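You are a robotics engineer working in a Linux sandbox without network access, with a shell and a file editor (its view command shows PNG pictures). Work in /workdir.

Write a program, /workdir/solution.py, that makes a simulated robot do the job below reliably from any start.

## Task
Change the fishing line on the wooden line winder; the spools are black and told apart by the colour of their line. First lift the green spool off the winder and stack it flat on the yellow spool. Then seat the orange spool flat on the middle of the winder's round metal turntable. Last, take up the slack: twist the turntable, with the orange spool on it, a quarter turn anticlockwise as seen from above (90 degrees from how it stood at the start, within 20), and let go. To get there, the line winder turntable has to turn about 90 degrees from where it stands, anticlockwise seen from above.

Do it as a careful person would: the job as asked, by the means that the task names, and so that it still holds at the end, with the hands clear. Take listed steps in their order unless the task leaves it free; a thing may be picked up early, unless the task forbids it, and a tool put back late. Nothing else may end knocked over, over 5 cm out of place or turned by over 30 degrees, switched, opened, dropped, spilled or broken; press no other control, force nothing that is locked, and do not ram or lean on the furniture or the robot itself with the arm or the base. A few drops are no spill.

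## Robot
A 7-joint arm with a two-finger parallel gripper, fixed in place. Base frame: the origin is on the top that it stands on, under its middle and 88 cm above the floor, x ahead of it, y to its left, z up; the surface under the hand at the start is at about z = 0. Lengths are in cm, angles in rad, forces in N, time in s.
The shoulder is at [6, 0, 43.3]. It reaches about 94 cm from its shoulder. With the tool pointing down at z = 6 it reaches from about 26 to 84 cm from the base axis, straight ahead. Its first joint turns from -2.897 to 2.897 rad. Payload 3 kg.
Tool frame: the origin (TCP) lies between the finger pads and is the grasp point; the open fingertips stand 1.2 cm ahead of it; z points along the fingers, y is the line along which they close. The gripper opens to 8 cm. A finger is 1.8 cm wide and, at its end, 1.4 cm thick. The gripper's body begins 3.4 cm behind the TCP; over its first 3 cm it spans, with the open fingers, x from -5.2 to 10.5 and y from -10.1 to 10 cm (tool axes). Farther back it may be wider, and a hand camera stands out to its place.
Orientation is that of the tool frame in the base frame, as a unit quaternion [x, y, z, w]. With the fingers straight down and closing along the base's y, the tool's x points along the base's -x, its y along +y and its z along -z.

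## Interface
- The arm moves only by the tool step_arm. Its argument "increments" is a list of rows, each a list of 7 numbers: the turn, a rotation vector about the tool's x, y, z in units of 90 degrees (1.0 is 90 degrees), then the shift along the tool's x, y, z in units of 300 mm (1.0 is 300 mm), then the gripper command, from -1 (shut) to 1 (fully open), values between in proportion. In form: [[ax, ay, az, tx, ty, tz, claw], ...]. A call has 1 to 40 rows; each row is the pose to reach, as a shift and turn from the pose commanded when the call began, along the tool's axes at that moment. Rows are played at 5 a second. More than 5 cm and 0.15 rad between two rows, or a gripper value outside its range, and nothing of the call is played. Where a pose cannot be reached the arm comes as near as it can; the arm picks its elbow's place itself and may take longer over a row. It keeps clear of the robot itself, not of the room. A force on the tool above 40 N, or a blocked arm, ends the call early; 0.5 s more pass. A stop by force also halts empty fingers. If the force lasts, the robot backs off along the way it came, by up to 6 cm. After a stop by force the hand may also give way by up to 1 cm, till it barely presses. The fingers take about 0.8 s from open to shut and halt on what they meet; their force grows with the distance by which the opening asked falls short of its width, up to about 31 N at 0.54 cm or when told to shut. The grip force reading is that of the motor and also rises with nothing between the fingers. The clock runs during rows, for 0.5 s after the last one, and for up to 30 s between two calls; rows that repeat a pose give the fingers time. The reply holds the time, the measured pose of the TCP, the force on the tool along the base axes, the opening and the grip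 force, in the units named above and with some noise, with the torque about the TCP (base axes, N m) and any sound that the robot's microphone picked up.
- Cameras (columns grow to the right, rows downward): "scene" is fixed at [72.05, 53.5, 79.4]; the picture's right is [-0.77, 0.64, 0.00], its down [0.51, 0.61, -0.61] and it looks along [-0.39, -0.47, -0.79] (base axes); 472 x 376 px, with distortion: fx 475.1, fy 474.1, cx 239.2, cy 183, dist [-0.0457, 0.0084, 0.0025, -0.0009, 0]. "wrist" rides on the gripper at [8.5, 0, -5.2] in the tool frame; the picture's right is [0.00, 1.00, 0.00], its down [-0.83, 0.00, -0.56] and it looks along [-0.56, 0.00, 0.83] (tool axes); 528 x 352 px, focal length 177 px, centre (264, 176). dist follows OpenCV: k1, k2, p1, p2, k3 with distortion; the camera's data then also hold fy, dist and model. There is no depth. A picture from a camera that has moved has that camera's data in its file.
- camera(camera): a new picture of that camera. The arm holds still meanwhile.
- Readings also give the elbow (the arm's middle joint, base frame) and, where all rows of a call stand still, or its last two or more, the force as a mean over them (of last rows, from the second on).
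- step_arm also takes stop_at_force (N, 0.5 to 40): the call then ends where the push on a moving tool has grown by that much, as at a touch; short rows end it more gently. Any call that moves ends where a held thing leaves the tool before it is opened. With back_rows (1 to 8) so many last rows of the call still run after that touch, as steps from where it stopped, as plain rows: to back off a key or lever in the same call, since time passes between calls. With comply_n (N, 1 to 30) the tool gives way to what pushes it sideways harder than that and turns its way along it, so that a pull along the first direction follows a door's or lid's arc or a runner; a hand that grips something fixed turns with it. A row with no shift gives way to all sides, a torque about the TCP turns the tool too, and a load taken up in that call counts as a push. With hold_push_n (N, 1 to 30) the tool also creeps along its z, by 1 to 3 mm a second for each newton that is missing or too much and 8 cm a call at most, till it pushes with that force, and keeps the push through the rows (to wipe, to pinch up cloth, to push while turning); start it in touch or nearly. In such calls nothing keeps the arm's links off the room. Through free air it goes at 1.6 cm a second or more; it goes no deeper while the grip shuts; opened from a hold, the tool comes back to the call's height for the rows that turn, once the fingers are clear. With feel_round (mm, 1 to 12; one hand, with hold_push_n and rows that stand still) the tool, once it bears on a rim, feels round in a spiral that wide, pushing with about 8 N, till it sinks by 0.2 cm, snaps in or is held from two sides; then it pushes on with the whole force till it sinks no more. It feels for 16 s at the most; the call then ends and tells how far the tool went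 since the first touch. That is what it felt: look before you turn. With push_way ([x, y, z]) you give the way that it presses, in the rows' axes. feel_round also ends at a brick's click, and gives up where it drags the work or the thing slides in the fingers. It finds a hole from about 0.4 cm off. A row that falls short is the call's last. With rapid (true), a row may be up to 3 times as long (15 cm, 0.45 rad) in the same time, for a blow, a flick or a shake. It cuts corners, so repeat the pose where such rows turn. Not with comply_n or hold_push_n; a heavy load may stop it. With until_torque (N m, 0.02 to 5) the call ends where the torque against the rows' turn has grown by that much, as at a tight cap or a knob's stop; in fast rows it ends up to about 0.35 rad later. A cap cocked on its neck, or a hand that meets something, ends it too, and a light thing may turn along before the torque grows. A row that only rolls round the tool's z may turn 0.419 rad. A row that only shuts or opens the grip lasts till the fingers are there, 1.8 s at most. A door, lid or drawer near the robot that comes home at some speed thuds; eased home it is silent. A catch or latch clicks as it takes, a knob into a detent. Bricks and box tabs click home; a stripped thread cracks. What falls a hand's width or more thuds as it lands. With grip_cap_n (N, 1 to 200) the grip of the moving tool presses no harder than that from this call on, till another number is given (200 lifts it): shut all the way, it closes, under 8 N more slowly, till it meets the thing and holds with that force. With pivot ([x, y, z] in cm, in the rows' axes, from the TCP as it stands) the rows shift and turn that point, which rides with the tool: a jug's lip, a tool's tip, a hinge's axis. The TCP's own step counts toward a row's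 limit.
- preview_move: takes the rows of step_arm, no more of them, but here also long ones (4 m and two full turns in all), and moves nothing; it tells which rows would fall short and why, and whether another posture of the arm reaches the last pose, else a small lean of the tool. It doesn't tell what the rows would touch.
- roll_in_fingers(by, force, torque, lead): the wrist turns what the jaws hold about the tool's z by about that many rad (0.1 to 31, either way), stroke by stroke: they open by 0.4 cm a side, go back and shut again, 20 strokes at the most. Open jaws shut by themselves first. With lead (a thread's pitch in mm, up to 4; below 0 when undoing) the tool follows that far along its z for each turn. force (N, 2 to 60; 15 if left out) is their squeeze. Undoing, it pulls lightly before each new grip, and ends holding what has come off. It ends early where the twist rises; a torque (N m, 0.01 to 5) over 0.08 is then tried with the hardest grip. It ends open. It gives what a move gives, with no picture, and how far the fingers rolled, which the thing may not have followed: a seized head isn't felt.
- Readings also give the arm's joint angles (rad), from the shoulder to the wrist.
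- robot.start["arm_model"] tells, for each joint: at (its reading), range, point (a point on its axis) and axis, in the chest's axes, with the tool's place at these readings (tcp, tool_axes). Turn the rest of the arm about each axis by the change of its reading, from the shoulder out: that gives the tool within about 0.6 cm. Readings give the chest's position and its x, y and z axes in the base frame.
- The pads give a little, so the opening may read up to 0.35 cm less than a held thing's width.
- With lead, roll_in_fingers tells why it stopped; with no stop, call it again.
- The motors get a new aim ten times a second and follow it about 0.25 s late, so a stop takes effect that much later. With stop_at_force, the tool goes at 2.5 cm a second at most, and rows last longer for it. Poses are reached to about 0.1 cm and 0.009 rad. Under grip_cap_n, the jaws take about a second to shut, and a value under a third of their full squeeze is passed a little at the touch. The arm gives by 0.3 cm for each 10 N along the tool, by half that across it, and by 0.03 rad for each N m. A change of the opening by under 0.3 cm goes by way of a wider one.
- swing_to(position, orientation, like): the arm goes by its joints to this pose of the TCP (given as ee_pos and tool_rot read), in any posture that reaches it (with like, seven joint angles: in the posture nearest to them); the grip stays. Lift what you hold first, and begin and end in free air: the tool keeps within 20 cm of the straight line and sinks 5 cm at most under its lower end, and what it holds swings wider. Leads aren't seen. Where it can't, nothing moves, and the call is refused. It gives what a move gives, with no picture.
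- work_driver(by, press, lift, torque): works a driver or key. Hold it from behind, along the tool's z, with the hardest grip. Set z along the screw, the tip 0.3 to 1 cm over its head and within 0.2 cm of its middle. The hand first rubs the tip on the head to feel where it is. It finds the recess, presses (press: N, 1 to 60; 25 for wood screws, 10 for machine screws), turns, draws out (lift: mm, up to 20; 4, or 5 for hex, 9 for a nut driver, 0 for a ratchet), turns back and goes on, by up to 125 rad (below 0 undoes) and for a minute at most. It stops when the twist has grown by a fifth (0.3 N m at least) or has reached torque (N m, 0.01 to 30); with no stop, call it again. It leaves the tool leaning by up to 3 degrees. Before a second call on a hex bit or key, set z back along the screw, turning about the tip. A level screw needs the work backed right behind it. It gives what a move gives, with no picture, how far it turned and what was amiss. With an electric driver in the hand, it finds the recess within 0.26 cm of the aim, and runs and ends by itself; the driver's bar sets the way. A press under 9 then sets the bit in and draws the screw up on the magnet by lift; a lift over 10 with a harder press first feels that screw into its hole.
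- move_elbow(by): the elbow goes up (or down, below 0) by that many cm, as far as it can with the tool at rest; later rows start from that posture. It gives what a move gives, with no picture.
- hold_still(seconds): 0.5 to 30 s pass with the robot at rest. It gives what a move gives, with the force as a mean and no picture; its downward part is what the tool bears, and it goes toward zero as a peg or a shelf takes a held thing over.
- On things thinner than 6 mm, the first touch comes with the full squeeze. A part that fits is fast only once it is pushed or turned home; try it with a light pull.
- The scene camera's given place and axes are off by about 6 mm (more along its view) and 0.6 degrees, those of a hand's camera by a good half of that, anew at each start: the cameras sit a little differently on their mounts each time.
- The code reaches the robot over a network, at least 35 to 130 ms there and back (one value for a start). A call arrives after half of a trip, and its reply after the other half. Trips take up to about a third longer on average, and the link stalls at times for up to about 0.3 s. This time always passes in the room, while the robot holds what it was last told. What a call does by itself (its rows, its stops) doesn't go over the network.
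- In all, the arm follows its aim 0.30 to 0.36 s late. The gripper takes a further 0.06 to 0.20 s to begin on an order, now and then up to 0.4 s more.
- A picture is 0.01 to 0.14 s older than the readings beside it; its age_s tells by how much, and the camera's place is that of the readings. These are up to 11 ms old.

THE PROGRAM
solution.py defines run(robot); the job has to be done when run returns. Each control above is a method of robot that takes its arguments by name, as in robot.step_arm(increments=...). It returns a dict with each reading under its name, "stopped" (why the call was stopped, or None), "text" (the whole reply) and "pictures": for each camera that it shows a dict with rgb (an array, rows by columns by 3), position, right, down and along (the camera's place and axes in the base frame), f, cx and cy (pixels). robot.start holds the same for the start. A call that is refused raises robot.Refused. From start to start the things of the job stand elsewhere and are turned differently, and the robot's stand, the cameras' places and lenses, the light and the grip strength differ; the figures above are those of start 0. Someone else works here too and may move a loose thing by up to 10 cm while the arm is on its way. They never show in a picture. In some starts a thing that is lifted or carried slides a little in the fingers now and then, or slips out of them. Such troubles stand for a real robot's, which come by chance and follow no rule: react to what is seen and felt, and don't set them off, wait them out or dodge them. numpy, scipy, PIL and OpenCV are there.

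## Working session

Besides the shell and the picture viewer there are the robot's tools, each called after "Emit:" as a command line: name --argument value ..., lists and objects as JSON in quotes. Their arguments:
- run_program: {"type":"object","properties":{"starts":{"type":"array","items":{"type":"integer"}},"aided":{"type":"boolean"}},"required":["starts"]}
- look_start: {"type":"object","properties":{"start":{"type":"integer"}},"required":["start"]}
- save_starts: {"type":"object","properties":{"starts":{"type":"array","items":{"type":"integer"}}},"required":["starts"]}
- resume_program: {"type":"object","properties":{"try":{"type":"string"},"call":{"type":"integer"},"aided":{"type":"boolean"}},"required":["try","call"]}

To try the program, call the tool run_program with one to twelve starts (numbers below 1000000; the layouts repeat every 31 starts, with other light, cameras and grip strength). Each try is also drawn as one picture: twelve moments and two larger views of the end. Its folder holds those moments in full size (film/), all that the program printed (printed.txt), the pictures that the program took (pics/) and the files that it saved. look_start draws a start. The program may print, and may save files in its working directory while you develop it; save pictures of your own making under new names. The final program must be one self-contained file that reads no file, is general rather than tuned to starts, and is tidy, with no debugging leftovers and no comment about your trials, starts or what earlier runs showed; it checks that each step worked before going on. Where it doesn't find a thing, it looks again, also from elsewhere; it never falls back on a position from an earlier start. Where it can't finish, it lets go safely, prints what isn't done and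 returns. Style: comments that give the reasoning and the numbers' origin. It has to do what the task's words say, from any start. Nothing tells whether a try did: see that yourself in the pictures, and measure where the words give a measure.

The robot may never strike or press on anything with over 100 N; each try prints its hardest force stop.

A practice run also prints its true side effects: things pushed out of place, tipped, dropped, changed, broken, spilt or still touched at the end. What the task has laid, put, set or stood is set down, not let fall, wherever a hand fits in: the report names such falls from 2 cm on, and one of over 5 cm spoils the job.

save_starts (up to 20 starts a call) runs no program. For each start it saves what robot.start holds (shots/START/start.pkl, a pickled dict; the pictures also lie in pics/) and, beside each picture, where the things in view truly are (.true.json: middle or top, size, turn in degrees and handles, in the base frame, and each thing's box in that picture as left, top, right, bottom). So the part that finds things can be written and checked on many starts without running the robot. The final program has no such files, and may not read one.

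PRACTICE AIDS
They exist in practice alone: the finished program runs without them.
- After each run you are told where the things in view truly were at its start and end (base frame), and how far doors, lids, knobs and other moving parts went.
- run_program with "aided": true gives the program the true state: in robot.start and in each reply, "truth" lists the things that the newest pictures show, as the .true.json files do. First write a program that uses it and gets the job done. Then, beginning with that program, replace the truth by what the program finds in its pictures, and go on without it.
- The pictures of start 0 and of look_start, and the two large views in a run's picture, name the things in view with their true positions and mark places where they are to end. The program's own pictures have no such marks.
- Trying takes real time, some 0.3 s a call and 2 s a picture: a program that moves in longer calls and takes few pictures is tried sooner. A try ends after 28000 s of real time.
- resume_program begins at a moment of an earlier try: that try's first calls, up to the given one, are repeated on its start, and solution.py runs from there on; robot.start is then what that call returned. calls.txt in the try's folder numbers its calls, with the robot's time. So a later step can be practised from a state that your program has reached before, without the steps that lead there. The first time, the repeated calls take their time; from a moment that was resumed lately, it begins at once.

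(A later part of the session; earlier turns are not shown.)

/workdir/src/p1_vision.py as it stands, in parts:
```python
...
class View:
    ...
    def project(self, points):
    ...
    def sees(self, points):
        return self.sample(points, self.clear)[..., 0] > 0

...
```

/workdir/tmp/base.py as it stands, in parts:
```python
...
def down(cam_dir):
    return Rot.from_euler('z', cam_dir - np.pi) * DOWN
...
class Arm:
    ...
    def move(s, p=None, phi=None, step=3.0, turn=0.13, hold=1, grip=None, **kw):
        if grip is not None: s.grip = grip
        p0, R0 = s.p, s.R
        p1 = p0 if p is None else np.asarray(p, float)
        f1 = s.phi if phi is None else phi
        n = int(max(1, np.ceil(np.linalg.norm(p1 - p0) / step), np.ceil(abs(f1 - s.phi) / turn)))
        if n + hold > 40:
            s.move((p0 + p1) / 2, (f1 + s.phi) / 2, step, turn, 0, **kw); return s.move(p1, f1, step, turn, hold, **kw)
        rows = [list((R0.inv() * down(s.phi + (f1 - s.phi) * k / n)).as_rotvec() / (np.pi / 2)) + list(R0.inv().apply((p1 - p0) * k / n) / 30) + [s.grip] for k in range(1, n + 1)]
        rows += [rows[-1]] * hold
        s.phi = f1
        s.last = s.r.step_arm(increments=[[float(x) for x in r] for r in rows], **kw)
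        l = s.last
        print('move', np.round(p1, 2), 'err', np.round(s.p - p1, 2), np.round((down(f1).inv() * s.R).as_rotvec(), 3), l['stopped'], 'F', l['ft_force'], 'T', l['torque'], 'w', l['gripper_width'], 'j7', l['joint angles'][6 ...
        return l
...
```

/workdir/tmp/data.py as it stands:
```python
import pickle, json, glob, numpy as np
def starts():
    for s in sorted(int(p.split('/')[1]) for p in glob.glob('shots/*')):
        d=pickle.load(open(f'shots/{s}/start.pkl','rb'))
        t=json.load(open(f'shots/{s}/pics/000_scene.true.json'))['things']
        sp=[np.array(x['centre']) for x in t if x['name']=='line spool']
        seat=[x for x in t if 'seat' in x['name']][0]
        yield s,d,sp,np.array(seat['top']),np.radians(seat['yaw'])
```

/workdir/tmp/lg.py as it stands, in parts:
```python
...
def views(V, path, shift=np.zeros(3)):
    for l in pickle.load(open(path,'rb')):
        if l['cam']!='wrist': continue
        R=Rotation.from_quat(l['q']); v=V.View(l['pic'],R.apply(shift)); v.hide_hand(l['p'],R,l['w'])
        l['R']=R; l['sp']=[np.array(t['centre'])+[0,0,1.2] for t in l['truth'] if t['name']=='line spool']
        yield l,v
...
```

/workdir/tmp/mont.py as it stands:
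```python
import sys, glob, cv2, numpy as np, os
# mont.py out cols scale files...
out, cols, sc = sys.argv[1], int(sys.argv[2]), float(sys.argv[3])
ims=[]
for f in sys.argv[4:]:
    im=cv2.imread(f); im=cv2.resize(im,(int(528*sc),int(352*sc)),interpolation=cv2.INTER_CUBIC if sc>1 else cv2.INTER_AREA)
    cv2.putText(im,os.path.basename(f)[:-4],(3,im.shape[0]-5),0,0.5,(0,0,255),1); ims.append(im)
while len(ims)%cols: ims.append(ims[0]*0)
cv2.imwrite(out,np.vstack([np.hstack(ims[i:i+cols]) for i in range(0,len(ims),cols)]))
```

View /workdir/start0/pics/000_scene.png

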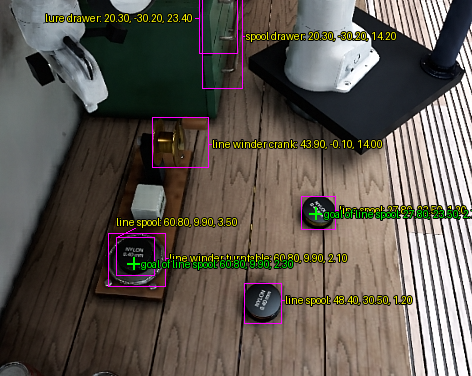

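View /workdir/tmp/sheet0.png

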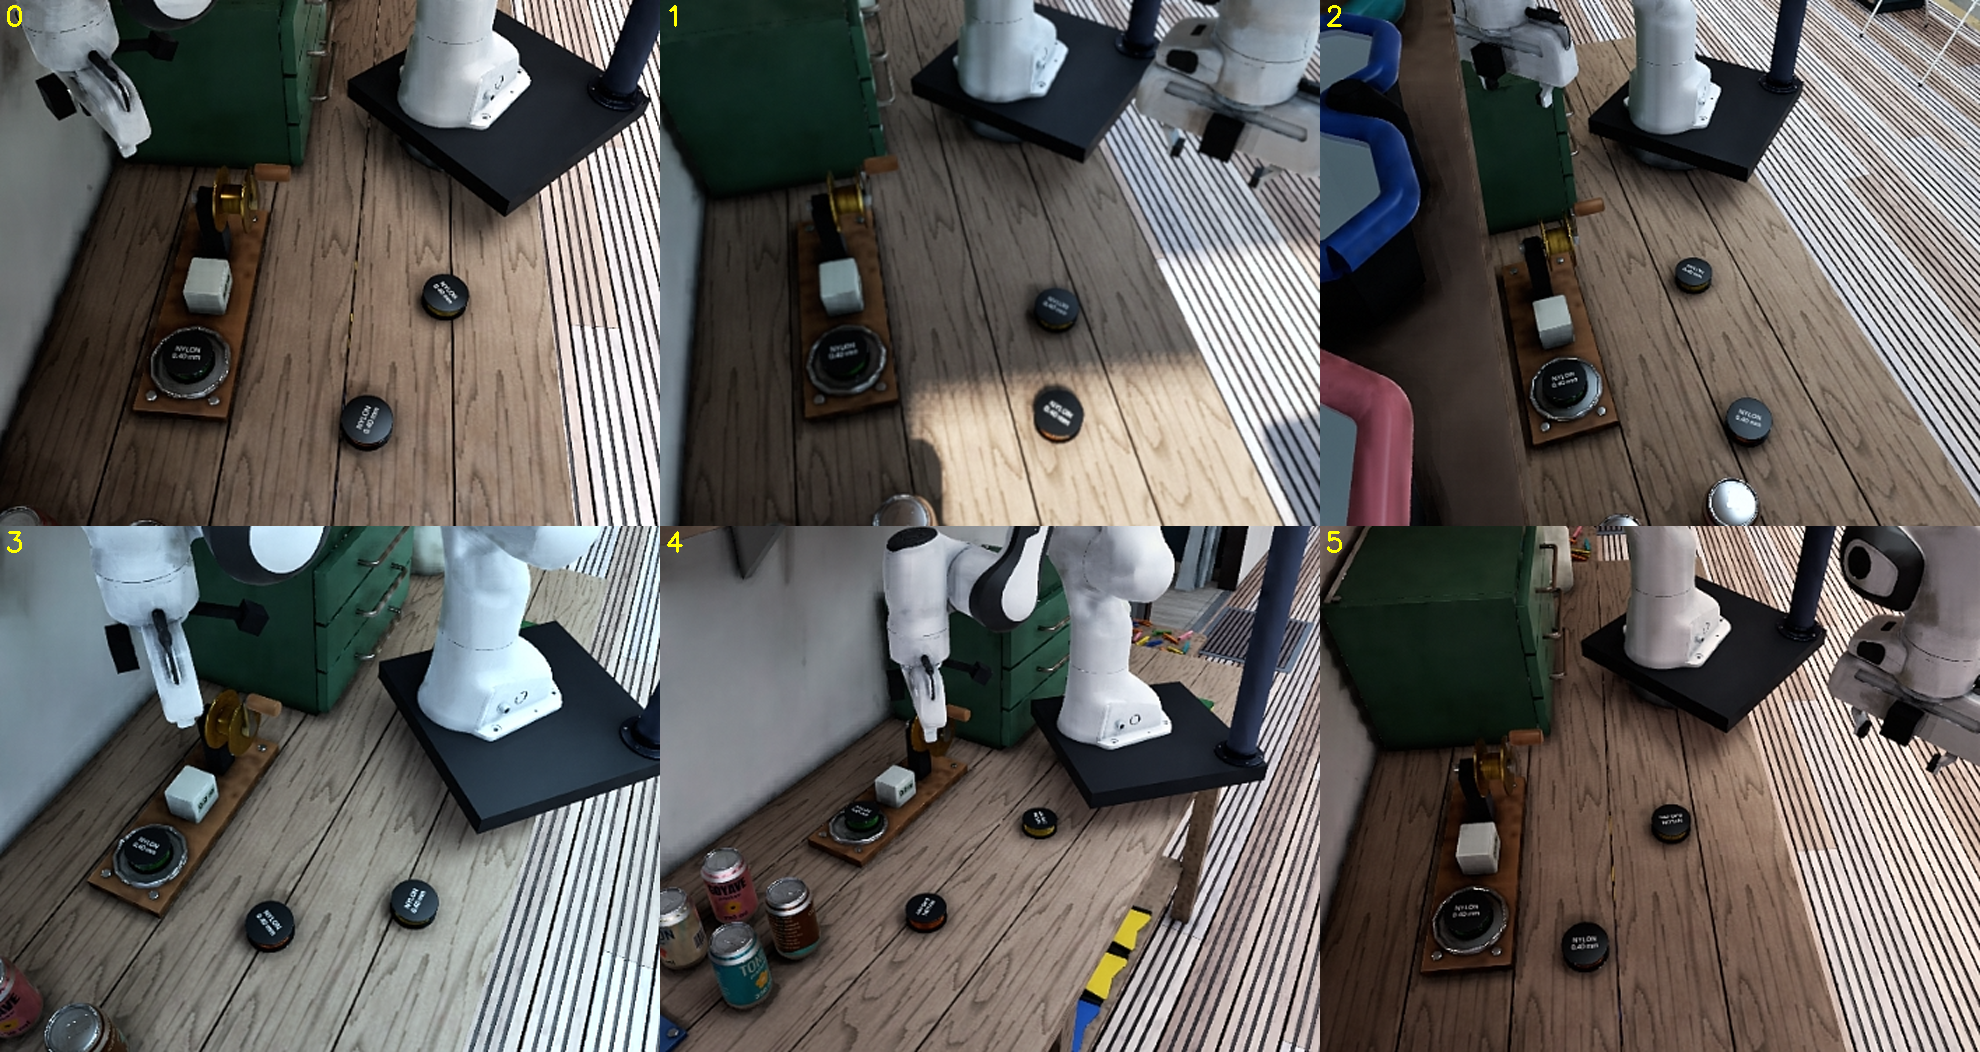

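```bash
cd /workdir; python tmp/mont.py tmp/m.png 4 0.9 $(for s in 1 14 25 35; do ls runs/008_start$s/pics/003_wrist.png runs/008_start$s/pics/006_wrist.png runs/008_start$s/pics/009_wrist.png runs/008_start$s/pics/016_wrist.png; done); python - <<'E'
import sys; sys.path.insert(0,'tmp')
from data import *
import numpy as np
np.set_printoptions(precision=1,suppress=True,linewidth=200)
for s,d,sp,T,ua in starts():
    if s>=31: break
    u=np.array([np.cos(ua),np.sin(ua),0]); w=np.array([-u[1],u[0],0])
    print(s,'T',T[:2],round(np.degrees(ua)),'Y',sp[1][:2],np.array([(sp[1]-T)@u,(sp[1]-T)@w]),'O',sp[2][:2],np.array([(sp[2]-T)@u,(sp[2]-T)@w]),'tcp',np.array(d['ee_pos']))
E
```

```text
0 T [60.8  9.9] -135 Y [27.8 23.5] [ 13.7 -33. ] O [48.4 30.5] [ -5.8 -23.3] tcp [ 55.1 -10.   26.2]
1 T [60.8  9.9] -135 Y [38.3 29.8] [  1.8 -30. ] O [52.4 37.8] [-13.8 -25.7] tcp [29.2 42.4 29.7]
2 T [64.3 13.4] -135 Y [35.6 20.6] [ 15.2 -25.4] O [56.6 38.8] [-12.5 -23.4] tcp [40.5 -6.5 32.8]
3 T [57.3  6.4] -135 Y [25.4 25.7] [  8.9 -36.2] O [44.5 22.1] [ -2.1 -20.2] tcp [48.1  6.2 30.8]
4 T [53.7  9.9] -135 Y [22.  16.3] [ 17.9 -26.9] O [45.8 33. ] [-10.7 -21.9] tcp [41.3 14.6 25. ]
5 T [64.3 13.4] -135 Y [32.5 23.9] [ 15.1 -29.9] O [56.6 28.2] [ -5.  -15.9] tcp [21.7 49.3 27.3]
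6 T [36. 50.] -90 Y [15.7 39.1] [ 10.9 -20.3] O [23.9 55. ] [ -5.  -12.1] tcp [ 3.  51.4 30.2]
7 T [60.8  9.9] -135 Y [27.8 18.2] [ 17.5 -29.2] O [51.8 34.9] [-11.3 -24. ] tcp [49.5 15.2 27.2]
8 T [60.8  9.9] -135 Y [23. 32.] [ 11.1 -42.4] O [36.1 37.1] [ -1.8 -36.7] tcp [35.5 41.4 25.9]
9 T [64.3 13.4] -135 Y [27.9 35.8] [  9.9 -41.6] O [44.7 39.2] [ -4.4 -32.1] tcp [55.6  6.5 24.1]
10 T [60.8  9.9] -135 Y [24.9 24.2] [ 15.3 -35.5] O [53.2 33.1] [-11.  -21.8] tcp [40.5 -6.7 32. ]
11 T [60.8  9.9] -135 Y [29.2 10. ] [ 22.3 -22.4] O [49.2 26.9] [ -3.8 -20.2] tcp [ 30.7 -13.6  32.4]
12 T [57.3  6.4] -135 Y [34.5 19.4] [  6.9 -25.3] O [49.4 26.8] [ -8.8 -20. ] tcp [31.2 37.1 32.6]
13 T [60.8  9.9] -135 Y [21.5 33.4] [ 11.2 -44.4] O [39.2 46. ] [-10.3 -40.8] tcp [43.3  9.3 32.8]
14 T [ 50. -36.] 180 Y [25.2 -5. ] [ 24.8 -31. ] O [ 51.8 -16.7] [ -1.8 -19.3] tcp [ 12.2 -31.3  33.2]
15 T [60.8  9.9] -135 Y [27.  28.1] [ 11.  -36.8] O [51.5 31.5] [ -8.7 -21.8] tcp [48.2  5.2 26. ]
16 T [57.3  6.4] -135 Y [25.2 31. ] [  5.3 -40.1] O [49.9 26.9] [ -9.3 -19.7] tcp [40.5 -7.  30.5]
17 T [31. 50.] -90 Y [-0.8 31.3] [ 18.7 -31.8] O [ 1.3 52. ] [ -2.  -29.7] tcp [-29.7  47.5  27.9]
18 T [60.8  9.9] -135 Y [22.3 31.7] [ 11.8 -42.6] O [38.4 35. ] [ -1.9 -33.6] tcp [11.1 47.9 31.8]
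19 T [57.3  6.4] -135 Y [25.5 23.1] [ 10.7 -34.3] O [46.4 31.8] [-10.3 -25.7] tcp [36.2 -9.9 32.6]
20 T [64.3 13.4] -135 Y [34.9 35.4] [  5.2 -36.3] O [54.  33.5] [ -6.9 -21.5] tcp [32.9 40.8 22.6]
21 T [64.3 13.4] -135 Y [40.5 18.7] [ 13.1 -20.6] O [60.  24.8] [ -5.  -11.1] tcp [45.  18.2 29. ]
22 T [53.7  9.9] -135 Y [15.2 31. ] [ 12.3 -42.1] O [31.7 40.5] [ -6.1 -37.2] tcp [41.   2.8 32.6]
23 T [60.8  9.9] -135 Y [33.7 32.1] [  3.5 -34.9] O [52.7 25.1] [ -5.  -16.5] tcp [36.2 32.2 25.2]
24 T [53.7  9.9] -135 Y [23.8 25.1] [ 10.4 -31.9] O [48.5 22.2] [ -5.  -12.4] tcp [33.6 43.4 30.9]
25 T [53.7  9.9] -135 Y [27.1 29.6] [  4.9 -32.7] O [42.4 39.7] [-13.1 -29.1] tcp [12.2 51.6 26.2]
26 T [64.3 13.4] -135 Y [32.8 29.3] [ 11.  -33.5] O [47.2 41.3] [ -7.6 -31.8] tcp [23.  33.2 32.5]
27 T [60.8  9.9] -135 Y [30.4 23.3] [ 12. -31.] O [50.3 33.2] [ -9.1 -23.9] tcp [43.3 21.8 22.6]
28 T [60.8  9.9] -135 Y [22.4 13.9] [ 24.3 -30. ] O [46.2 26.9] [ -1.7 -22.3] tcp [48.5 -2.4 26.8]
29 T [60.8  9.9] -135 Y [27.6 33.3] [  6.9 -40. ] O [54.2 37.8] [-15.1 -24.4] tcp [29.9 38.2 29.6]
30 T [60.8  9.9] -135 Y [22.6 25.2] [ 16.2 -37.8] O [42.2 41.8] [ -9.4 -35.7] tcp [45.   6.6 30.5]ls: cannot access 'runs/008_start25/pics/003_wrist.png': No such file or directory
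ls: cannot access 'runs/008_start25/pics/006_wrist.png': No such file or directory
ls: cannot access 'runs/008_start25/pics/009_wrist.png': No such file or directory
ls: cannot access 'runs/008_start25/pics/016_wrist.png': No such file or directory
```

View /workdir/tmp/m.png

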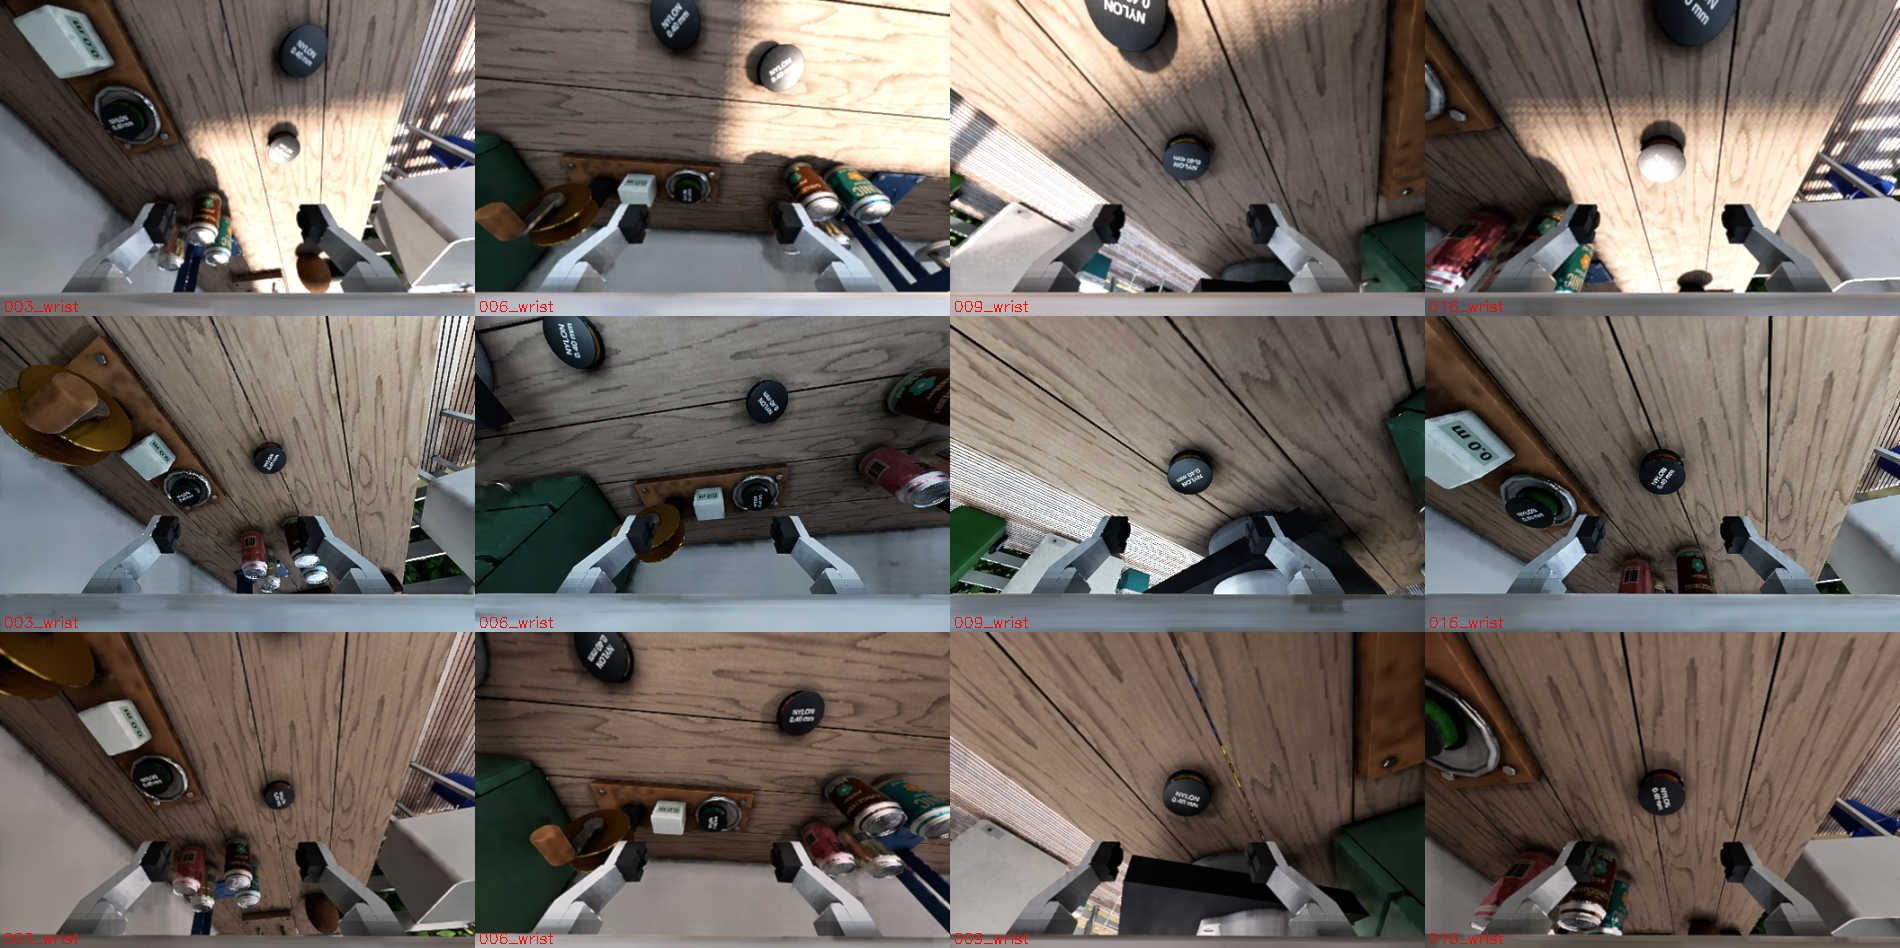

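```bash
cd /workdir; cat > tmp/st.py <<'E'
import sys; sys.path[:0]=['src','tmp']
import p1_vision as V, lg, numpy as np, cv2, pickle
def cloud(a,b):
    ga,gb=[cv2.normalize(v.root.mean(-1),None,0,255,cv2.NORM_MINMAX,cv2.CV_8U) for v in (a,b)]
    px=cv2.goodFeaturesToTrack(ga,1500,0.01,4,mask=a.clear)
    fw=cv2.calcOpticalFlowPyrLK(ga,gb,px,None,winSize=(11,11),maxLevel=3)[0]
    bk=cv2.calcOpticalFlowPyrLK(gb,ga,fw,None,winSize=(11,11),maxLevel=3)[0]
    px,fw,bk=px[:,0],fw[:,0],bk[:,0]
    P=[np.array([[v.focal[0],0,v.centre[0]],[0,v.focal[1],v.centre[1]],[0,0,1]])@np.c_[v.axes,-v.axes@v.eye] for v in (a,b)]
    X=cv2.triangulatePoints(P[0],P[1],px.T.astype(float),fw.T.astype(float)); X=(X[:3]/X[3]).T
    ok=(np.linalg.norm(px-bk,axis=1)<0.5)&(np.linalg.norm(b.project(X)-fw,axis=1)<0.5)&b.sees(X)
    return X[ok]
ims=[]
for s in (1,14,25,35):
    L=list(lg.views(V,f'runs/008_start{s}/log.pkl'))
    st=[i for i,(l,v) in enumerate(L) if l['tag']=='st0']
    im=np.full((500,500,3),255,np.uint8)
    o=np.array([0,-45.]) if s==14 else np.array([0,-15.])
    f=lambda p:(int((p[0]-o[0])*5),int(500-(p[1]-o[1])*5))
    for i in st:
        X=cloud(L[i][1],L[i+1][1])
        print(s,len(X),np.percentile(X[np.abs(X[:,2])<2,2],[10,50,90]).round(2))
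        for p in X:
            if p[2]>3.5: cv2.circle(im,f(p),1,(0,0,255) if p[2]>8 else (255,0,0),-1)
            elif p[2]>-2: cv2.circle(im,f(p),0,(0,160,0),-1)
    for l,v in L[:8]:
        for t in l['truth']:
            if 'centre' in t and 'size' in t: cv2.circle(im,f(t['centre']),int(t['size'][0]*2.5),(0,0,0),1)
    ims.append(im)
cv2.imwrite('tmp/m.png',np.hstack(ims))
E
python tmp/st.py
```

```text
1 212 [-1.21 -0.15  0.62]
1 303 [-0.79  0.04  1.12]
14 257 [-1.49 -0.89  0.94]
14 217 [-1.05 -0.31  1.64]
25 201 [-0.39  0.14  1.03]
25 275 [-0.75 -0.14  0.36]
35 67 [0.04 0.42 1.54]
35 262 [-0.67  0.07  0.95]
```

View /workdir/tmp/m.png

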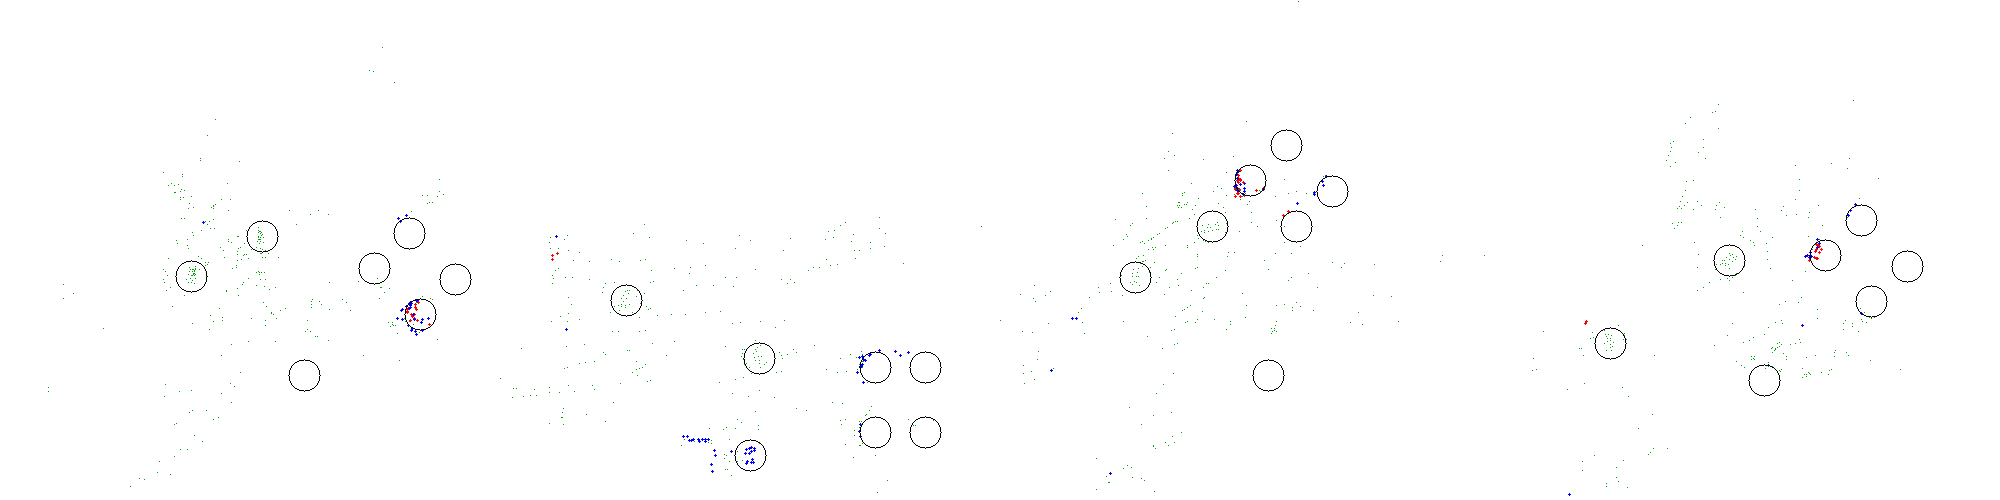

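```bash
cd /workdir; cp src/p1_vision.py tmp/p1_old.py; cat > src/p1_vision.py <<'E'
"""Changes the line on the winder: green spool onto the yellow one, orange spool onto the
turntable, then a quarter turn anticlockwise.

Everything is found by laying a model of it over the pictures. Lengths are in cm, angles in rad,
points in the base frame. A spool's place is the middle of its top face.
"""
import colorsys

import cv2
import numpy as np
from scipy.ndimage import gaussian_filter1d, maximum_filter
from scipy.spatial import cKDTree
from scipy.spatial.transform import Rotation

# A spool: two black flanges with the line wound between them.
SPOOL_R, SPOOL_H = 3.2, 2.4
FLANGE_H, LINE_R = 0.25, 2.7
# Hue of the line in degrees (10, 47 and 128 in white light), with room for a colour cast.
LINE_HUES = {"orange": (-15, 26), "yellow": (33, 75), "green": (90, 175)}

# The winder. Its frame stands on the bench under the turntable's middle, with x along the board
# toward the counter and the reel. The turntable is a dish with a twelve-sided wire rim.
BOARD_Z, SEAT_Z = 1.8, 2.3
RIM_R, RIM_WIRE, RIM_Z, RIM_PITCH = 5.0, 0.28, 2.8, np.pi / 6
RIM_PHASES = np.arange(30) * RIM_PITCH / 30
# Heights of a flat spool's top: on the bench, on the turntable.
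LEVELS = (SPOOL_H, SEAT_Z + SPOOL_H)

UP = np.array([0.0, 0.0, 1.0])


# ---------------------------------------------------------------------------------- geometry

def heading(angle):
    """Level unit vector(s) at the given angle(s) from the base's x axis."""
    angle = np.asarray(angle, float)
    return np.stack([np.cos(angle), np.sin(angle), np.zeros_like(angle)], -1)


def ring(count):
    return heading(np.arange(count) * 2 * np.pi / count)


def turned(points, angle):
    return Rotation.from_rotvec(angle * UP).apply(points)


def at_height(point, z):
    return np.array([point[0], point[1], z], float)


def apart(a, b):
    """Level distance between points."""
    return np.linalg.norm(np.asarray(a)[..., :2] - np.asarray(b)[..., :2], axis=-1)


def lattice(xs, ys, zs):
    return np.array([(x, y, z) for x in xs for y in ys for z in zs], float)


def grid(centre, half, step):
    """Square level grid of points round a centre, at the centre's height."""
    ticks = np.arange(-round(half / step), round(half / step) + 1) * step
    x, y = np.meshgrid(ticks, ticks)
    return np.asarray(centre, float) + np.stack([x, y, np.zeros_like(x)], -1)


# ------------------------------------------------------------------------------------ seeing

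class View:
    """A picture with its camera, read out at points of the room."""

    def __init__(self, picture, shift=(0.0, 0.0, 0.0)):
        self.eye = np.asarray(picture["position"], float) + shift
        left, _, right = np.linalg.svd([picture["right"], picture["down"], picture["along"]])
        self.axes = left @ right
        self.focal = np.array([picture["f"], picture.get("fy", picture["f"])])
        self.centre = np.array([picture["cx"], picture["cy"]])
        self.dist = np.asarray(picture.get("dist", np.zeros(5)), float)
        self.rgb = cv2.GaussianBlur(np.asarray(picture["rgb"], np.float32), (0, 0), 0.7)
        # Differences of log brightness and of warmth (log red / blue) stay the same under another
        # exposure or colour cast. The 12 keeps the grain of dark parts down.
        log = np.log(self.rgb + 12.0)
        self.tone = np.dstack([log.mean(-1), log[..., 0] - log[..., 2]])
        self.root = np.sqrt(self.rgb)
        self.clear = np.zeros(self.rgb.shape[:2], np.uint8)
        self.clear[2:-2, 2:-2] = 1

    def project(self, points):
        q = (points - self.eye) @ self.axes.T
        depth = np.maximum(q[..., 2], 1e-3)
        x, y = np.clip(q[..., 0] / depth, -2, 2), np.clip(q[..., 1] / depth, -2, 2)
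        if self.dist.any():
            k1, k2, p1, p2, k3 = self.dist
            r2 = x * x + y * y
            k = 1 + r2 * (k1 + r2 * (k2 + r2 * k3))
            x, y = (x * k + 2 * p1 * x * y + p2 * (r2 + 2 * x * x),
                    y * k + 2 * p2 * x * y + p1 * (r2 + 2 * y * y))
        return np.stack([x, y], -1) * self.focal + self.centre

    def sample(self, points, image):
        pixel = self.project(points).astype(np.float32).reshape(-1, 2)
        padded = np.resize(pixel, (len(pixel) // 1024 + 1, 1024, 2))  # remap takes 32767 rows at most
        values = cv2.remap(image, padded, None, cv2.INTER_LINEAR, borderMode=cv2.BORDER_REPLICATE)
        return values.reshape(padded.size // 2, -1)[:len(pixel)].reshape(*points.shape[:-1], image[0, 0].size)

    def sees(self, points):
        return self.sample(points, self.clear)[..., 0] > 0

    def hide(self, points):
        """Leaves out what lies behind the convex body with these corners."""
        hull = cv2.convexHull(np.round(self.project(points)).astype(np.int32))
        cv2.fillConvexPoly(self.clear, hull, 0)
        cv2.polylines(self.clear, [hull], True, 0, 5)

    def hide_hand(self, tcp, tool, width):
        """The gripper's body fills the foot of the wrist picture and the fingers stand out from it."""
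        self.clear[int(self.project(tcp + tool.apply((3.0, 0, -3.4)))[1]) - 2:] = 0
        finger = np.vstack([lattice((-0.9, 0.9), width / 2 + np.array([0, 1.4]), (1.2, -0.8)),
                            lattice((-1.1, 1.1), width / 2 + np.array([0.5, 2.6]), (-3.4,))])
        for side in (-1, 1):
            self.hide(tcp + tool.apply(finger * (1, side, 1)))

    def hide_spool(self, top):
        rim = top + SPOOL_R * ring(24)
        self.hide(np.vstack([rim, rim - SPOOL_H * UP]))


def seen_mean(values, seen):
    return (values * seen).sum(-1) / np.maximum(seen.sum(-1), 1)


def spool_likeness(view, tops):
    """Near 1 for an even disc, darker or colder than what lies round it, with white lettering."""
    tops = tops[..., None, :]
    out = ring(16)
    far = ((tops - view.eye) * out).sum(-1, keepdims=True) > 0
    inner, outer = tops + 2.65 * out, tops + 3.9 * out - np.where(far, 0, SPOOL_H) * UP
    inside, outside = view.sample(inner, view.tone), view.sample(outer, view.tone)
    on_top = view.sees(inner)
    both = on_top & view.sees(outer)
    edge = seen_mean(np.clip((outside - inside) @ (1.0, 2.0), -0.6, 0.6), both) / 0.6
    uneven = seen_mean(np.abs(inside - np.roll(inside, 1, -2)) @ (1.0, 2.0), on_top & np.roll(on_top, 1, -1))
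    label = view.sample(tops + np.vstack([0.4 * ring(4), 0.9 * ring(8), 1.4 * ring(12)]), view.tone)
    lettering = label[..., 0].mean(-1) - seen_mean(inside[..., 0], on_top)
    return np.minimum(edge - uneven, 0.1 + 2 * lettering) * (both.sum(-1) >= 9) + 0.1 * np.minimum(lettering, 1)


def spool_candidates(view, centre, half, least):
    """Rough places of what looks like a spool in a square round the centre, the likeliest first."""
    found = []
    for z in LEVELS:
        tops = grid(at_height(centre, z), half, 0.5)
        in_view = view.sees(tops)
        score = np.zeros(in_view.shape)
        score[in_view] = spool_likeness(view, tops[in_view])
        peaks = (score == maximum_filter(score, 9)) & (score > least)
        found += zip(score[peaks], tops[peaks])
    return [top for _, top in sorted(found, key=lambda item: -item[0])]


def edge_support(view, points, normals, gap, image, floor):
    """How well an outline lies on edges: the picture changes across it and not along it."""
    def change(way):
        return np.linalg.norm(view.sample(points + gap * way, image) - view.sample(points - gap * way, image), axis=-1)
    across, along = change(normals), change(np.cross(UP, normals))
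    seen = view.sees(points)
    support = seen_mean((across - along) / (across + along + floor), seen)
    return support * np.minimum(seen.mean(-1) / 0.35, 1)  # under a third of an outline proves little


def best_fit(view, score, centre, slack, rise):
    """Coarse-to-fine search, up to slack sideways and up to rise in height along the line of sight."""
    ray = (view.eye - centre) / (view.eye - centre)[2]
    pixel = np.linalg.norm(view.eye - centre) / view.focal[0]
    step, lifts = 0.2, np.arange(-rise, rise + 0.01, 0.3)
    for _ in range(3):
        tries = (grid(centre, slack, step).reshape(-1, 1, 3) + lifts[:, None] * ray).reshape(-1, 1, 3)
        scores = score(tries, max(0.75 * step, 1.2 * pixel))
        centre = tries[scores.argmax(), 0]
        slack, step, lifts = step, step / 3, np.linspace(-2, 2, 7) * step if rise else lifts
    return centre, scores.max()


def side_view(view, top, out):
    """Tangent of the angle under which the camera sees the spool's side in each direction."""
    to_eye = view.eye - top
    return (out @ to_eye - SPOOL_R) / to_eye[2]


def fit_spool(view, top, slack=0.8, rise=0.9):
    """The spool's exact place near a rough one, and the support for it (0.2 to 0.6 for a real one)."""
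    out = ring(60)
    lean = side_view(view, top, out)
    edge = SPOOL_R - np.linalg.norm(view.eye - top) / view.focal[0]  # light bleeds a pixel into the black
    # The far edge of the top, the foot of the upper flange, the foot of the line, the foot of the spool.
    arcs = [(lean < 0, edge, 0), (lean > 0.35, edge, FLANGE_H),
            (lean > 0.35, LINE_R, SPOOL_H - FLANGE_H), (lean > 0, edge, SPOOL_H)]
    outline = np.vstack([radius * out[part] - drop * UP for part, radius, drop in arcs])
    normals = np.vstack([out[part] for part, _, _ in arcs])

    def score(tops, gap):
        face = tops + 2.65 * ring(20)
        tone, seen = view.sample(face, view.tone), view.sees(face)
        steps = np.minimum(np.abs(tone - np.roll(tone, 1, -2)) @ (1.0, 2.0), 0.5)
        uneven = seen_mean(steps, seen & np.roll(seen, 1, -1))
        return edge_support(view, tops + outline, normals, gap, view.root, 1.5) - 0.5 * uneven
    return best_fit(view, score, top, slack, rise)


def line_samples(view, top):
    out = ring(90)
    lean = side_view(view, top, out)
    out, lean = out[lean > 0.38], lean[lean > 0.38, None]  # from steeper, the upper flange hides the line
    hidden = FLANGE_H + (SPOOL_R - LINE_R) / lean
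    line = top + LINE_R * out - (hidden + SPOOL_H - FLANGE_H) / 2 * UP
    flange = top + 3.05 * out - (SPOOL_H - FLANGE_H) * UP
    seen = view.sees(line) & view.sees(flange)
    if seen.sum() < 5:
        return None
    return np.median(view.sample(line[seen], view.rgb), 0), np.median(view.sample(flange[seen], view.rgb), 0)


def line_colour(view, top):
    """Name of the line's colour, or None where no strong colour shows above a darker flange."""
    samples = line_samples(view, top)
    if samples is None:
        return None
    line, flange = samples
    hue, saturation, value = colorsys.rgb_to_hsv(*line)
    if saturation < 0.4 or flange.max() > 0.8 * value:
        return None
    return next((name for name, (low, high) in LINE_HUES.items() if (360 * hue - low) % 360 < high - low), None)


def winder_likeness(view, places, angle):
    """Near 1 for a warm brown board on a paler bench, with a grey dish and a white counter on it."""
    def tone(spots):
        points = places[:, None] + turned(spots, angle)
        seen = view.sees(points)
        values = np.moveaxis(view.sample(points, view.tone), -1, 0)
        return np.where(seen.mean(-1) > 0.6, seen_mean(values, seen), np.nan)
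    board = tone(np.vstack([lattice(range(4, 25, 4), (-4.6, 3.8), (BOARD_Z,)), lattice((-5.5,), (-1.5, 1.5), (BOARD_Z,))]))
    bench = tone(lattice(range(0, 21, 4), (-9, 9), (0,)))
    dish = tone(np.vstack([3.8 * ring(8), 1.8 * ring(4)]) + SEAT_Z * UP)
    counter = tone(lattice((8.8, 10.5, 12.2), (-2, 0.2), (5.5,)))
    # Each contrast is divided by its usual size; the weakest one counts as much as all together.
    terms = np.nan_to_num([(board - bench)[1] / 0.4, (board - dish)[1] / 0.75, (board - counter)[1] / 0.75,
                           (counter - board)[0] / 1.3, (counter - dish)[0] / 1.65])
    return (terms.min(0) + np.minimum(terms, 1).mean(0)) / 2


def find_winder(view, centre, half):
    """Likeness, place and direction of the best match for the winder in a square round the centre."""
    place, step, angles = at_height(centre, 0), 1.2, np.radians(np.arange(0, 360, 10))
    for _ in range(2):
        places = grid(place, half, step).reshape(-1, 3)
        places = places[view.sees(places + SEAT_Z * UP)]
        if not len(places):
            return 0.0, place, 0.0
        scores = np.array([winder_likeness(view, places, angle) for angle in angles])
        best_angle, best_place = np.unravel_index(scores.argmax(), scores.shape)
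        place, angle = places[best_place], angles[best_angle]
        half, step, angles = 1.5, 0.3, angle + np.radians(np.arange(-10, 11, 2))
    return scores.max(), place, angle


def fit_rim(view, seat, slack):
    """For each of RIM_PHASES, the turntable's best-fitting middle and the support for its rim's outer edge."""
    middle = at_height(seat, RIM_Z - RIM_WIRE)
    image = view.tone * np.float32((0.25, 1.0))  # steel against wood differs in warmth; glints differ in brightness
    along = 2 * np.sin(RIM_PITCH / 2) * np.tile(np.linspace(-0.4, 0.4, 7), 12)[:, None]
    fits = []
    for phase in RIM_PHASES:
        normals = np.repeat(heading(phase + RIM_PITCH * (np.arange(12) + 0.5)), 7, 0)
        wire = RIM_R * (np.cos(RIM_PITCH / 2) * normals + along * np.cross(UP, normals))
        ray = middle + wire - view.eye
        outline = wire + RIM_WIRE * np.hypot(1, (ray * normals).sum(-1) / ray[:, 2])[:, None] * normals
        fits.append(best_fit(view, lambda c, gap: edge_support(view, c + outline, normals, gap, image, 0.25),
                             middle, slack, 0))
    centres, supports = zip(*fits)
    return np.array(centres), gaussian_filter1d(np.array(supports), 1.5, mode="wrap")


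def stereo_points(first, second):
    """Points of the room, from corners followed between two pictures taken side by side."""
    a, b = (np.uint8(np.clip(80 * (view.tone[..., 0] - 2.45), 0, 255)) for view in (first, second))
    start = cv2.goodFeaturesToTrack(a, 2000, 0.003, 3, mask=first.clear)
    if start is None:
        return np.zeros((0, 3))
    end = cv2.calcOpticalFlowPyrLK(a, b, start, None, winSize=(11, 11), maxLevel=3)[0]
    back = cv2.calcOpticalFlowPyrLK(b, a, end, None, winSize=(11, 11), maxLevel=3)[0]
    cameras = [np.c_[view.axes, -view.axes @ view.eye] for view in (first, second)]
    rays = [((pixels[:, 0] - view.centre) / view.focal).T for pixels, view in ((start, first), (end, second))]
    points = cv2.convertPointsFromHomogeneous(cv2.triangulatePoints(*cameras, *rays).T)[:, 0]
    # A true match leads back to where it began, and its two rays meet, both within half a pixel.
    misses = np.linalg.norm([(back - start)[:, 0], second.project(points) - end[:, 0]], axis=-1)
    return points[(misses.max(0) < 0.5) & second.sees(points)]


def mount_shift(sightings, height):
    """How far the wrist camera sits from its stated place (tool axes), and the worst misfit.

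    The sightings are (tool orientation, place) of one spool of known height, seen from several
    sides: the camera's error turns with the tool and the spool does not.
    """
    rows = np.vstack([np.hstack([np.eye(3)[:, :2], -tool.as_matrix()]) for tool, _ in sightings])
    values = np.concatenate([top - height * UP for _, top in sightings])
    solution = np.linalg.lstsq(rows, values, rcond=None)[0]
    return solution[2:], np.abs(rows @ solution - values).max()
E
cat > tmp/t1.py <<'E'
import sys,time; sys.path[:0]=['src','tmp']
import p1_vision as V, lg, numpy as np, data
np.set_printoptions(precision=1,suppress=True,linewidth=200)
for s in (1,14,25,35):
    for l,v in lg.views(V,f'runs/008_start{s}/log.pkl'):
        if l['tag']=='survey':
            seat=[t for t in l['truth'] if 'seat' in t['name']][0]
            t=time.time(); sc,p,a=V.find_winder(v,l['p'],36)
            print(s,round(sc,2),p[:2]-seat['top'][:2],round((np.degrees(a)-seat['yaw']+180)%360-180),round(time.time()-t,2))
            for c in V.spool_candidates(v,l['p'],36,0.2):
                f,q=V.fit_spool(v,c); tr=min(l['sp'],key=lambda x:V.apart(x,f))
                print('    ',c,round(float(V.spool_likeness(v,c)),2),round(q,2),f-tr,V.line_colour(v,f),V.line_samples(v,f))
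E
python tmp/t1.py
cat > tmp/t2.py <<'E'
import sys,time; sys.path[:0]=['src','tmp']
import p1_vision as V, numpy as np, data
np.set_printoptions(precision=1,suppress=True,linewidth=200)
for s,d,sp,T,ua in data.starts():
    v=V.View(d['pictures']['scene']); out=[]; kept=[]
    for c in V.spool_candidates(v,(10,0),80,0.3):
        if any(np.linalg.norm(v.project(c)-v.project(k))<20 for k in kept): continue
        kept.append(c)
        e=[V.apart(x,c) for x in sp]; k=int(np.argmin(e))
        out.append(('GYO'[k] if e[k]<4.5 else 'x')+'%.2f'%V.spool_likeness(v,c))
    print(s,' '.join(out[:6]),end=' | ' if s%3<2 else '\n')
E
python tmp/t2.py
```

```text
1 0.85 [ 0.5 -0.7] 3 0.4
     [62.2  8.7  2.4] 1.01 0.45 [ 0.2 -0.5 -0.9] green (array([ 6.5, 23.4,  7.1], dtype=float32), array([1.2, 2.5, 1.6], dtype=float32))
     [60.2  9.7  4.7] 0.97 0.46 [ 0.1 -0.4 -0.6] green (array([ 6.6, 23.2,  6.8], dtype=float32), array([1.4, 2.7, 1.9], dtype=float32))
     [38.2 29.7  2.4] 0.91 0.45 [ 0.  -0.5  0.6] None None
     [38.7 28.7  4.7] 0.82 0.43 [ 0.1 -0.5  0.9] None None
     [52.2 37.2  2.4] 0.46 0.43 [-0.4 -0.5  0.3] orange (array([33.8, 12.1,  7.4], dtype=float32), array([14. ,  8.2,  7.2], dtype=float32))
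     [51.2 36.2  4.7] 0.41 0.41 [-0.5 -0.8  0.9] orange (array([32.5, 10.7,  6.5], dtype=float32), array([17.2, 12.4, 11. ], dtype=float32))
     [32.7 51.2  2.4] 0.34 -0.07 [-5.2 21.2  0.3] None (array([185.4, 159.9, 150.7], dtype=float32), array([167.7, 158.8, 149.2], dtype=float32))
     [72.7 -7.8  2.4] 0.31 0.06 [ 14.6 -19.6  -3.7] None (array([26.7, 22.3, 18.4], dtype=float32), array([40.4, 33.5, 27. ], dtype=float32))
     [41.2 53.7  4.7] 0.31 -0.02 [-11.5  17.2   1.3] None (array([254.6, 250.6, 230.2], dtype=float32), array([252.3, 243.5, 218.5], dtype=float32))
     [70.2 -8.3  2.4] 0.3 -0.06 [  9.2 -19.2  -2.7] None (array([47.1, 40. , 34.1], dtype=float32), array([55.8, 47.2, 41. ], dtype=float32))
     [36.7 54.2  2.4] 0.3 -0.09 [-15.3  14.9   1.3] None (array([254.2, 249.3, 226. ], dtype=float32), array([253.4, 234.6, 208.6], dtype=float32))
     [70.2 -5.8  4.7] 0.29 0.05 [ 10.2 -16.   -0.1] None (array([28.3, 22.9, 19.5], dtype=float32), array([42.1, 34.2, 28. ], dtype=float32))
     [40.7 57.2  2.4] 0.27 -0.03 [-11.5  17.1   1.3] None (array([254.7, 250.7, 230.2], dtype=float32), array([252.4, 243.6, 218.5], dtype=float32))
     [35.2 53.2  4.7] 0.27 0.02 [-3.4 22.3  2.6] None (array([131.9, 122.4, 121.3], dtype=float32), array([149.6, 142.4, 140.4], dtype=float32))
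     [74.2 26.7  4.7] 0.27 -0.1 [12.1 16.8  1.4] None (array([19.4, 17.4, 12.1], dtype=float32), array([26.6, 29. , 22.9], dtype=float32))
     [76.7 27.2  2.4] 0.24 -0.12 [15.  16.8 -1.6] None (array([34.1, 26.9, 23. ], dtype=float32), array([34.7, 28.8, 23.4], dtype=float32))
     [80.2 17.7  2.4] 0.24 -0.07 [20.6  7.4 -3.5] None (array([58.1, 48.8, 42.2], dtype=float32), array([59.3, 49.3, 43.1], dtype=float32))
     [30.2 52.2  4.7] 0.21 0.01 [-7.6 21.7  2.5] None (array([129.2, 115.2, 112.3], dtype=float32), array([126.1, 114.2, 112.7], dtype=float32))
     [76.7 17.7  4.7] 0.2 -0.08 [15.7  6.7 -0.5] None (array([59.7, 49.8, 43.3], dtype=float32), array([63. , 52. , 45.7], dtype=float32))
     [63.7 20.2  2.4] 0.2 0.07 [ 3.7  9.4 -2.2] None (array([69.2, 51.8, 42.1], dtype=float32), array([74.7, 50.3, 38.2], dtype=float32))
     [66.2 24.7  2.4] 0.2 0.1 [ 4.7 15.  -0.9] None (array([84. , 72.8, 65.4], dtype=float32), array([144.5, 120.9, 103.4], dtype=float32))
1 0.78 [-0.1  0.1] 3 0.36
     [60.2 10.4  4.7] 0.91 0.42 [-0.1 -0.3 -0.7] green (array([ 8.3, 33.8, 10.1], dtype=float32), array([2. , 4.7, 2.4], dtype=float32))
     [37.7 29.9  2.4] 0.88 0.44 [-0.1  0.1  0.6] None None
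     [61.7  8.4  2.4] 0.88 0.42 [-0.1 -0.4 -0.9] green (array([ 8.3, 33.8, 10.1], dtype=float32), array([1.9, 4.7, 2.2], dtype=float32))
     [38.2 29.9  4.7] 0.81 0.42 [-0.   0.2  0.9] None None
     [51.7 37.9  2.4] 0.55 0.39 [-0.8 -0.3  1.3] None None
     [51.2 37.4  4.7] 0.48 0.39 [-0.8 -0.2  1. ] None None
     [ 27.7 -10.1   2.4] 0.44 0.0 [-31.9 -17.7  -0.9] None (array([75.1, 68.6, 63.7], dtype=float32), array([83.9, 76. , 70.3], dtype=float32))
     [28.7 -7.6  4.7] 0.43 0.1 [-32.9 -20.8  -1.4] None (array([ 8.2, 15.1, 10.2], dtype=float32), array([52.9, 47.6, 44.7], dtype=float32))
     [65.7 27.9  4.7] 0.33 0.11 [ 12.6 -11.    1.9] None (array([90.9, 77.2, 67.8], dtype=float32), array([198.3, 167.5, 141.7], dtype=float32))
     [68.7 -9.6  2.4] 0.31 0.02 [  7.1 -17.8  -0.9] None (array([40.8, 34.1, 31.1], dtype=float32), array([49.3, 41. , 34.5], dtype=float32))
     [66.2 -5.6  4.7] 0.31 0.02 [  6.9 -17.4  -0.6] None (array([41.1, 34.6, 31.1], dtype=float32), array([49.5, 41.3, 34.8], dtype=float32))
     [52.7  4.4  4.7] 0.3 0.18 [-9.7 -4.4  1.4] None (array([45.4, 42.6, 38.5], dtype=float32), array([60. , 42. , 26.9], dtype=float32))
     [31.7 -9.1  4.7] 0.3 0.02 [-30.4 -22.1  -1.4] None (array([ 9.2, 15.1, 12.5], dtype=float32), array([44.5, 40.1, 36.7], dtype=float32))
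     [53.2  2.4  2.4] 0.29 0.18 [-9.1 -6.5 -0.9] None (array([40.8, 28.5, 20.2], dtype=float32), array([62.7, 43.4, 27.6], dtype=float32))
     [68.2 27.9  2.4] 0.28 0.1 [ 13.4 -10.7   1.4] None (array([88.8, 77.3, 69.9], dtype=float32), array([175.6, 148.9, 129.3], dtype=float32))
     [78.7 24.4  2.4] 0.27 0.01 [19.7 14.5 -2.8] None (array([33.3, 25.4, 21.3], dtype=float32), array([35.8, 28.4, 23.6], dtype=float32))
     [85.2 12.9  4.7] 0.27 -0.1 [24.3  4.3  0.6] None (array([32.8, 24.4, 19.7], dtype=float32), array([34.2, 26.6, 21.1], dtype=float32))
     [38.7 -9.6  2.4] 0.26 0.06 [-22.6 -17.2  -0.9] None (array([68.6, 50.6, 35.3], dtype=float32), array([74.6, 57.5, 38.7], dtype=float32))
     [71.2 -6.6  2.4] 0.25 -0.02 [ 13.  -19.6  -3.7] None (array([30.5, 26.2, 22.9], dtype=float32), array([43.2, 35. , 29.6], dtype=float32))
     [74.7 -2.6  2.4] 0.25 0.0 [ 16.5 -15.3  -3.6] None (array([33. , 27.2, 22.5], dtype=float32), array([41.5, 33.3, 27.6], dtype=float32))
     [65.7 25.4  2.4] 0.24 0.16 [ 4.7 15.7 -1.4] None (array([88.5, 76.4, 68.2], dtype=float32), array([163.9, 135.5, 114.8], dtype=float32))
     [83.2  6.4  2.4] 0.24 -0.03 [23.  -4.3 -2. ] None (array([32.3, 25.8, 22.3], dtype=float32), array([39.3, 31. , 25.9], dtype=float32))
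     [80.2  7.4  4.7] 0.23 0.02 [17.9 -1.9  1.4] None (array([32. , 26.6, 22. ], dtype=float32), array([39.9, 31.7, 26.4], dtype=float32))
     [72.2 -0.1  4.7] 0.23 0.01 [ 13.9 -12.7  -1.3] None (array([31.6, 26.4, 23. ], dtype=float32), array([40.7, 32.8, 26.8], dtype=float32))
     [63.2 20.9  4.7] 0.22 0.06 [ 3.3 11.  -0.9] None (array([82.9, 71.8, 64.8], dtype=float32), array([99.9, 83.9, 73.5], dtype=float32))
     [64.2 19.9  2.4] 0.22 0.08 [ 4.9 10.1 -3.3] None (array([83.7, 71.5, 64.1], dtype=float32), array([105.1,  88. ,  77.2], dtype=float32))
14 0.85 [-1.   2.5] 18 0.38
     [ 50.9 -37.1   2.4] 0.91 0.36 [ 0.3 -0.4 -1.5] green (array([ 5.1, 21.8,  6.8], dtype=float32), array([1.7, 3.5, 2.7], dtype=float32))
     [ 51.4 -16.6   2.4] 0.88 0.44 [-0.2 -0.1 -0.6] None (array([35.3, 16.6, 10. ], dtype=float32), array([29.8, 26.8, 21.7], dtype=float32))
     [ 49.4 -35.1   4.7] 0.86 0.36 [ 0.3 -0.4 -1.4] green (array([ 5. , 21.1,  6.6], dtype=float32), array([2. , 3.5, 3. ], dtype=float32))
     [ 49.9 -16.6   4.7] 0.78 0.38 [-1.2  0.1  0.9] None (array([28.7, 24.2, 20.6], dtype=float32), array([65.3, 58.7, 49.8], dtype=float32))
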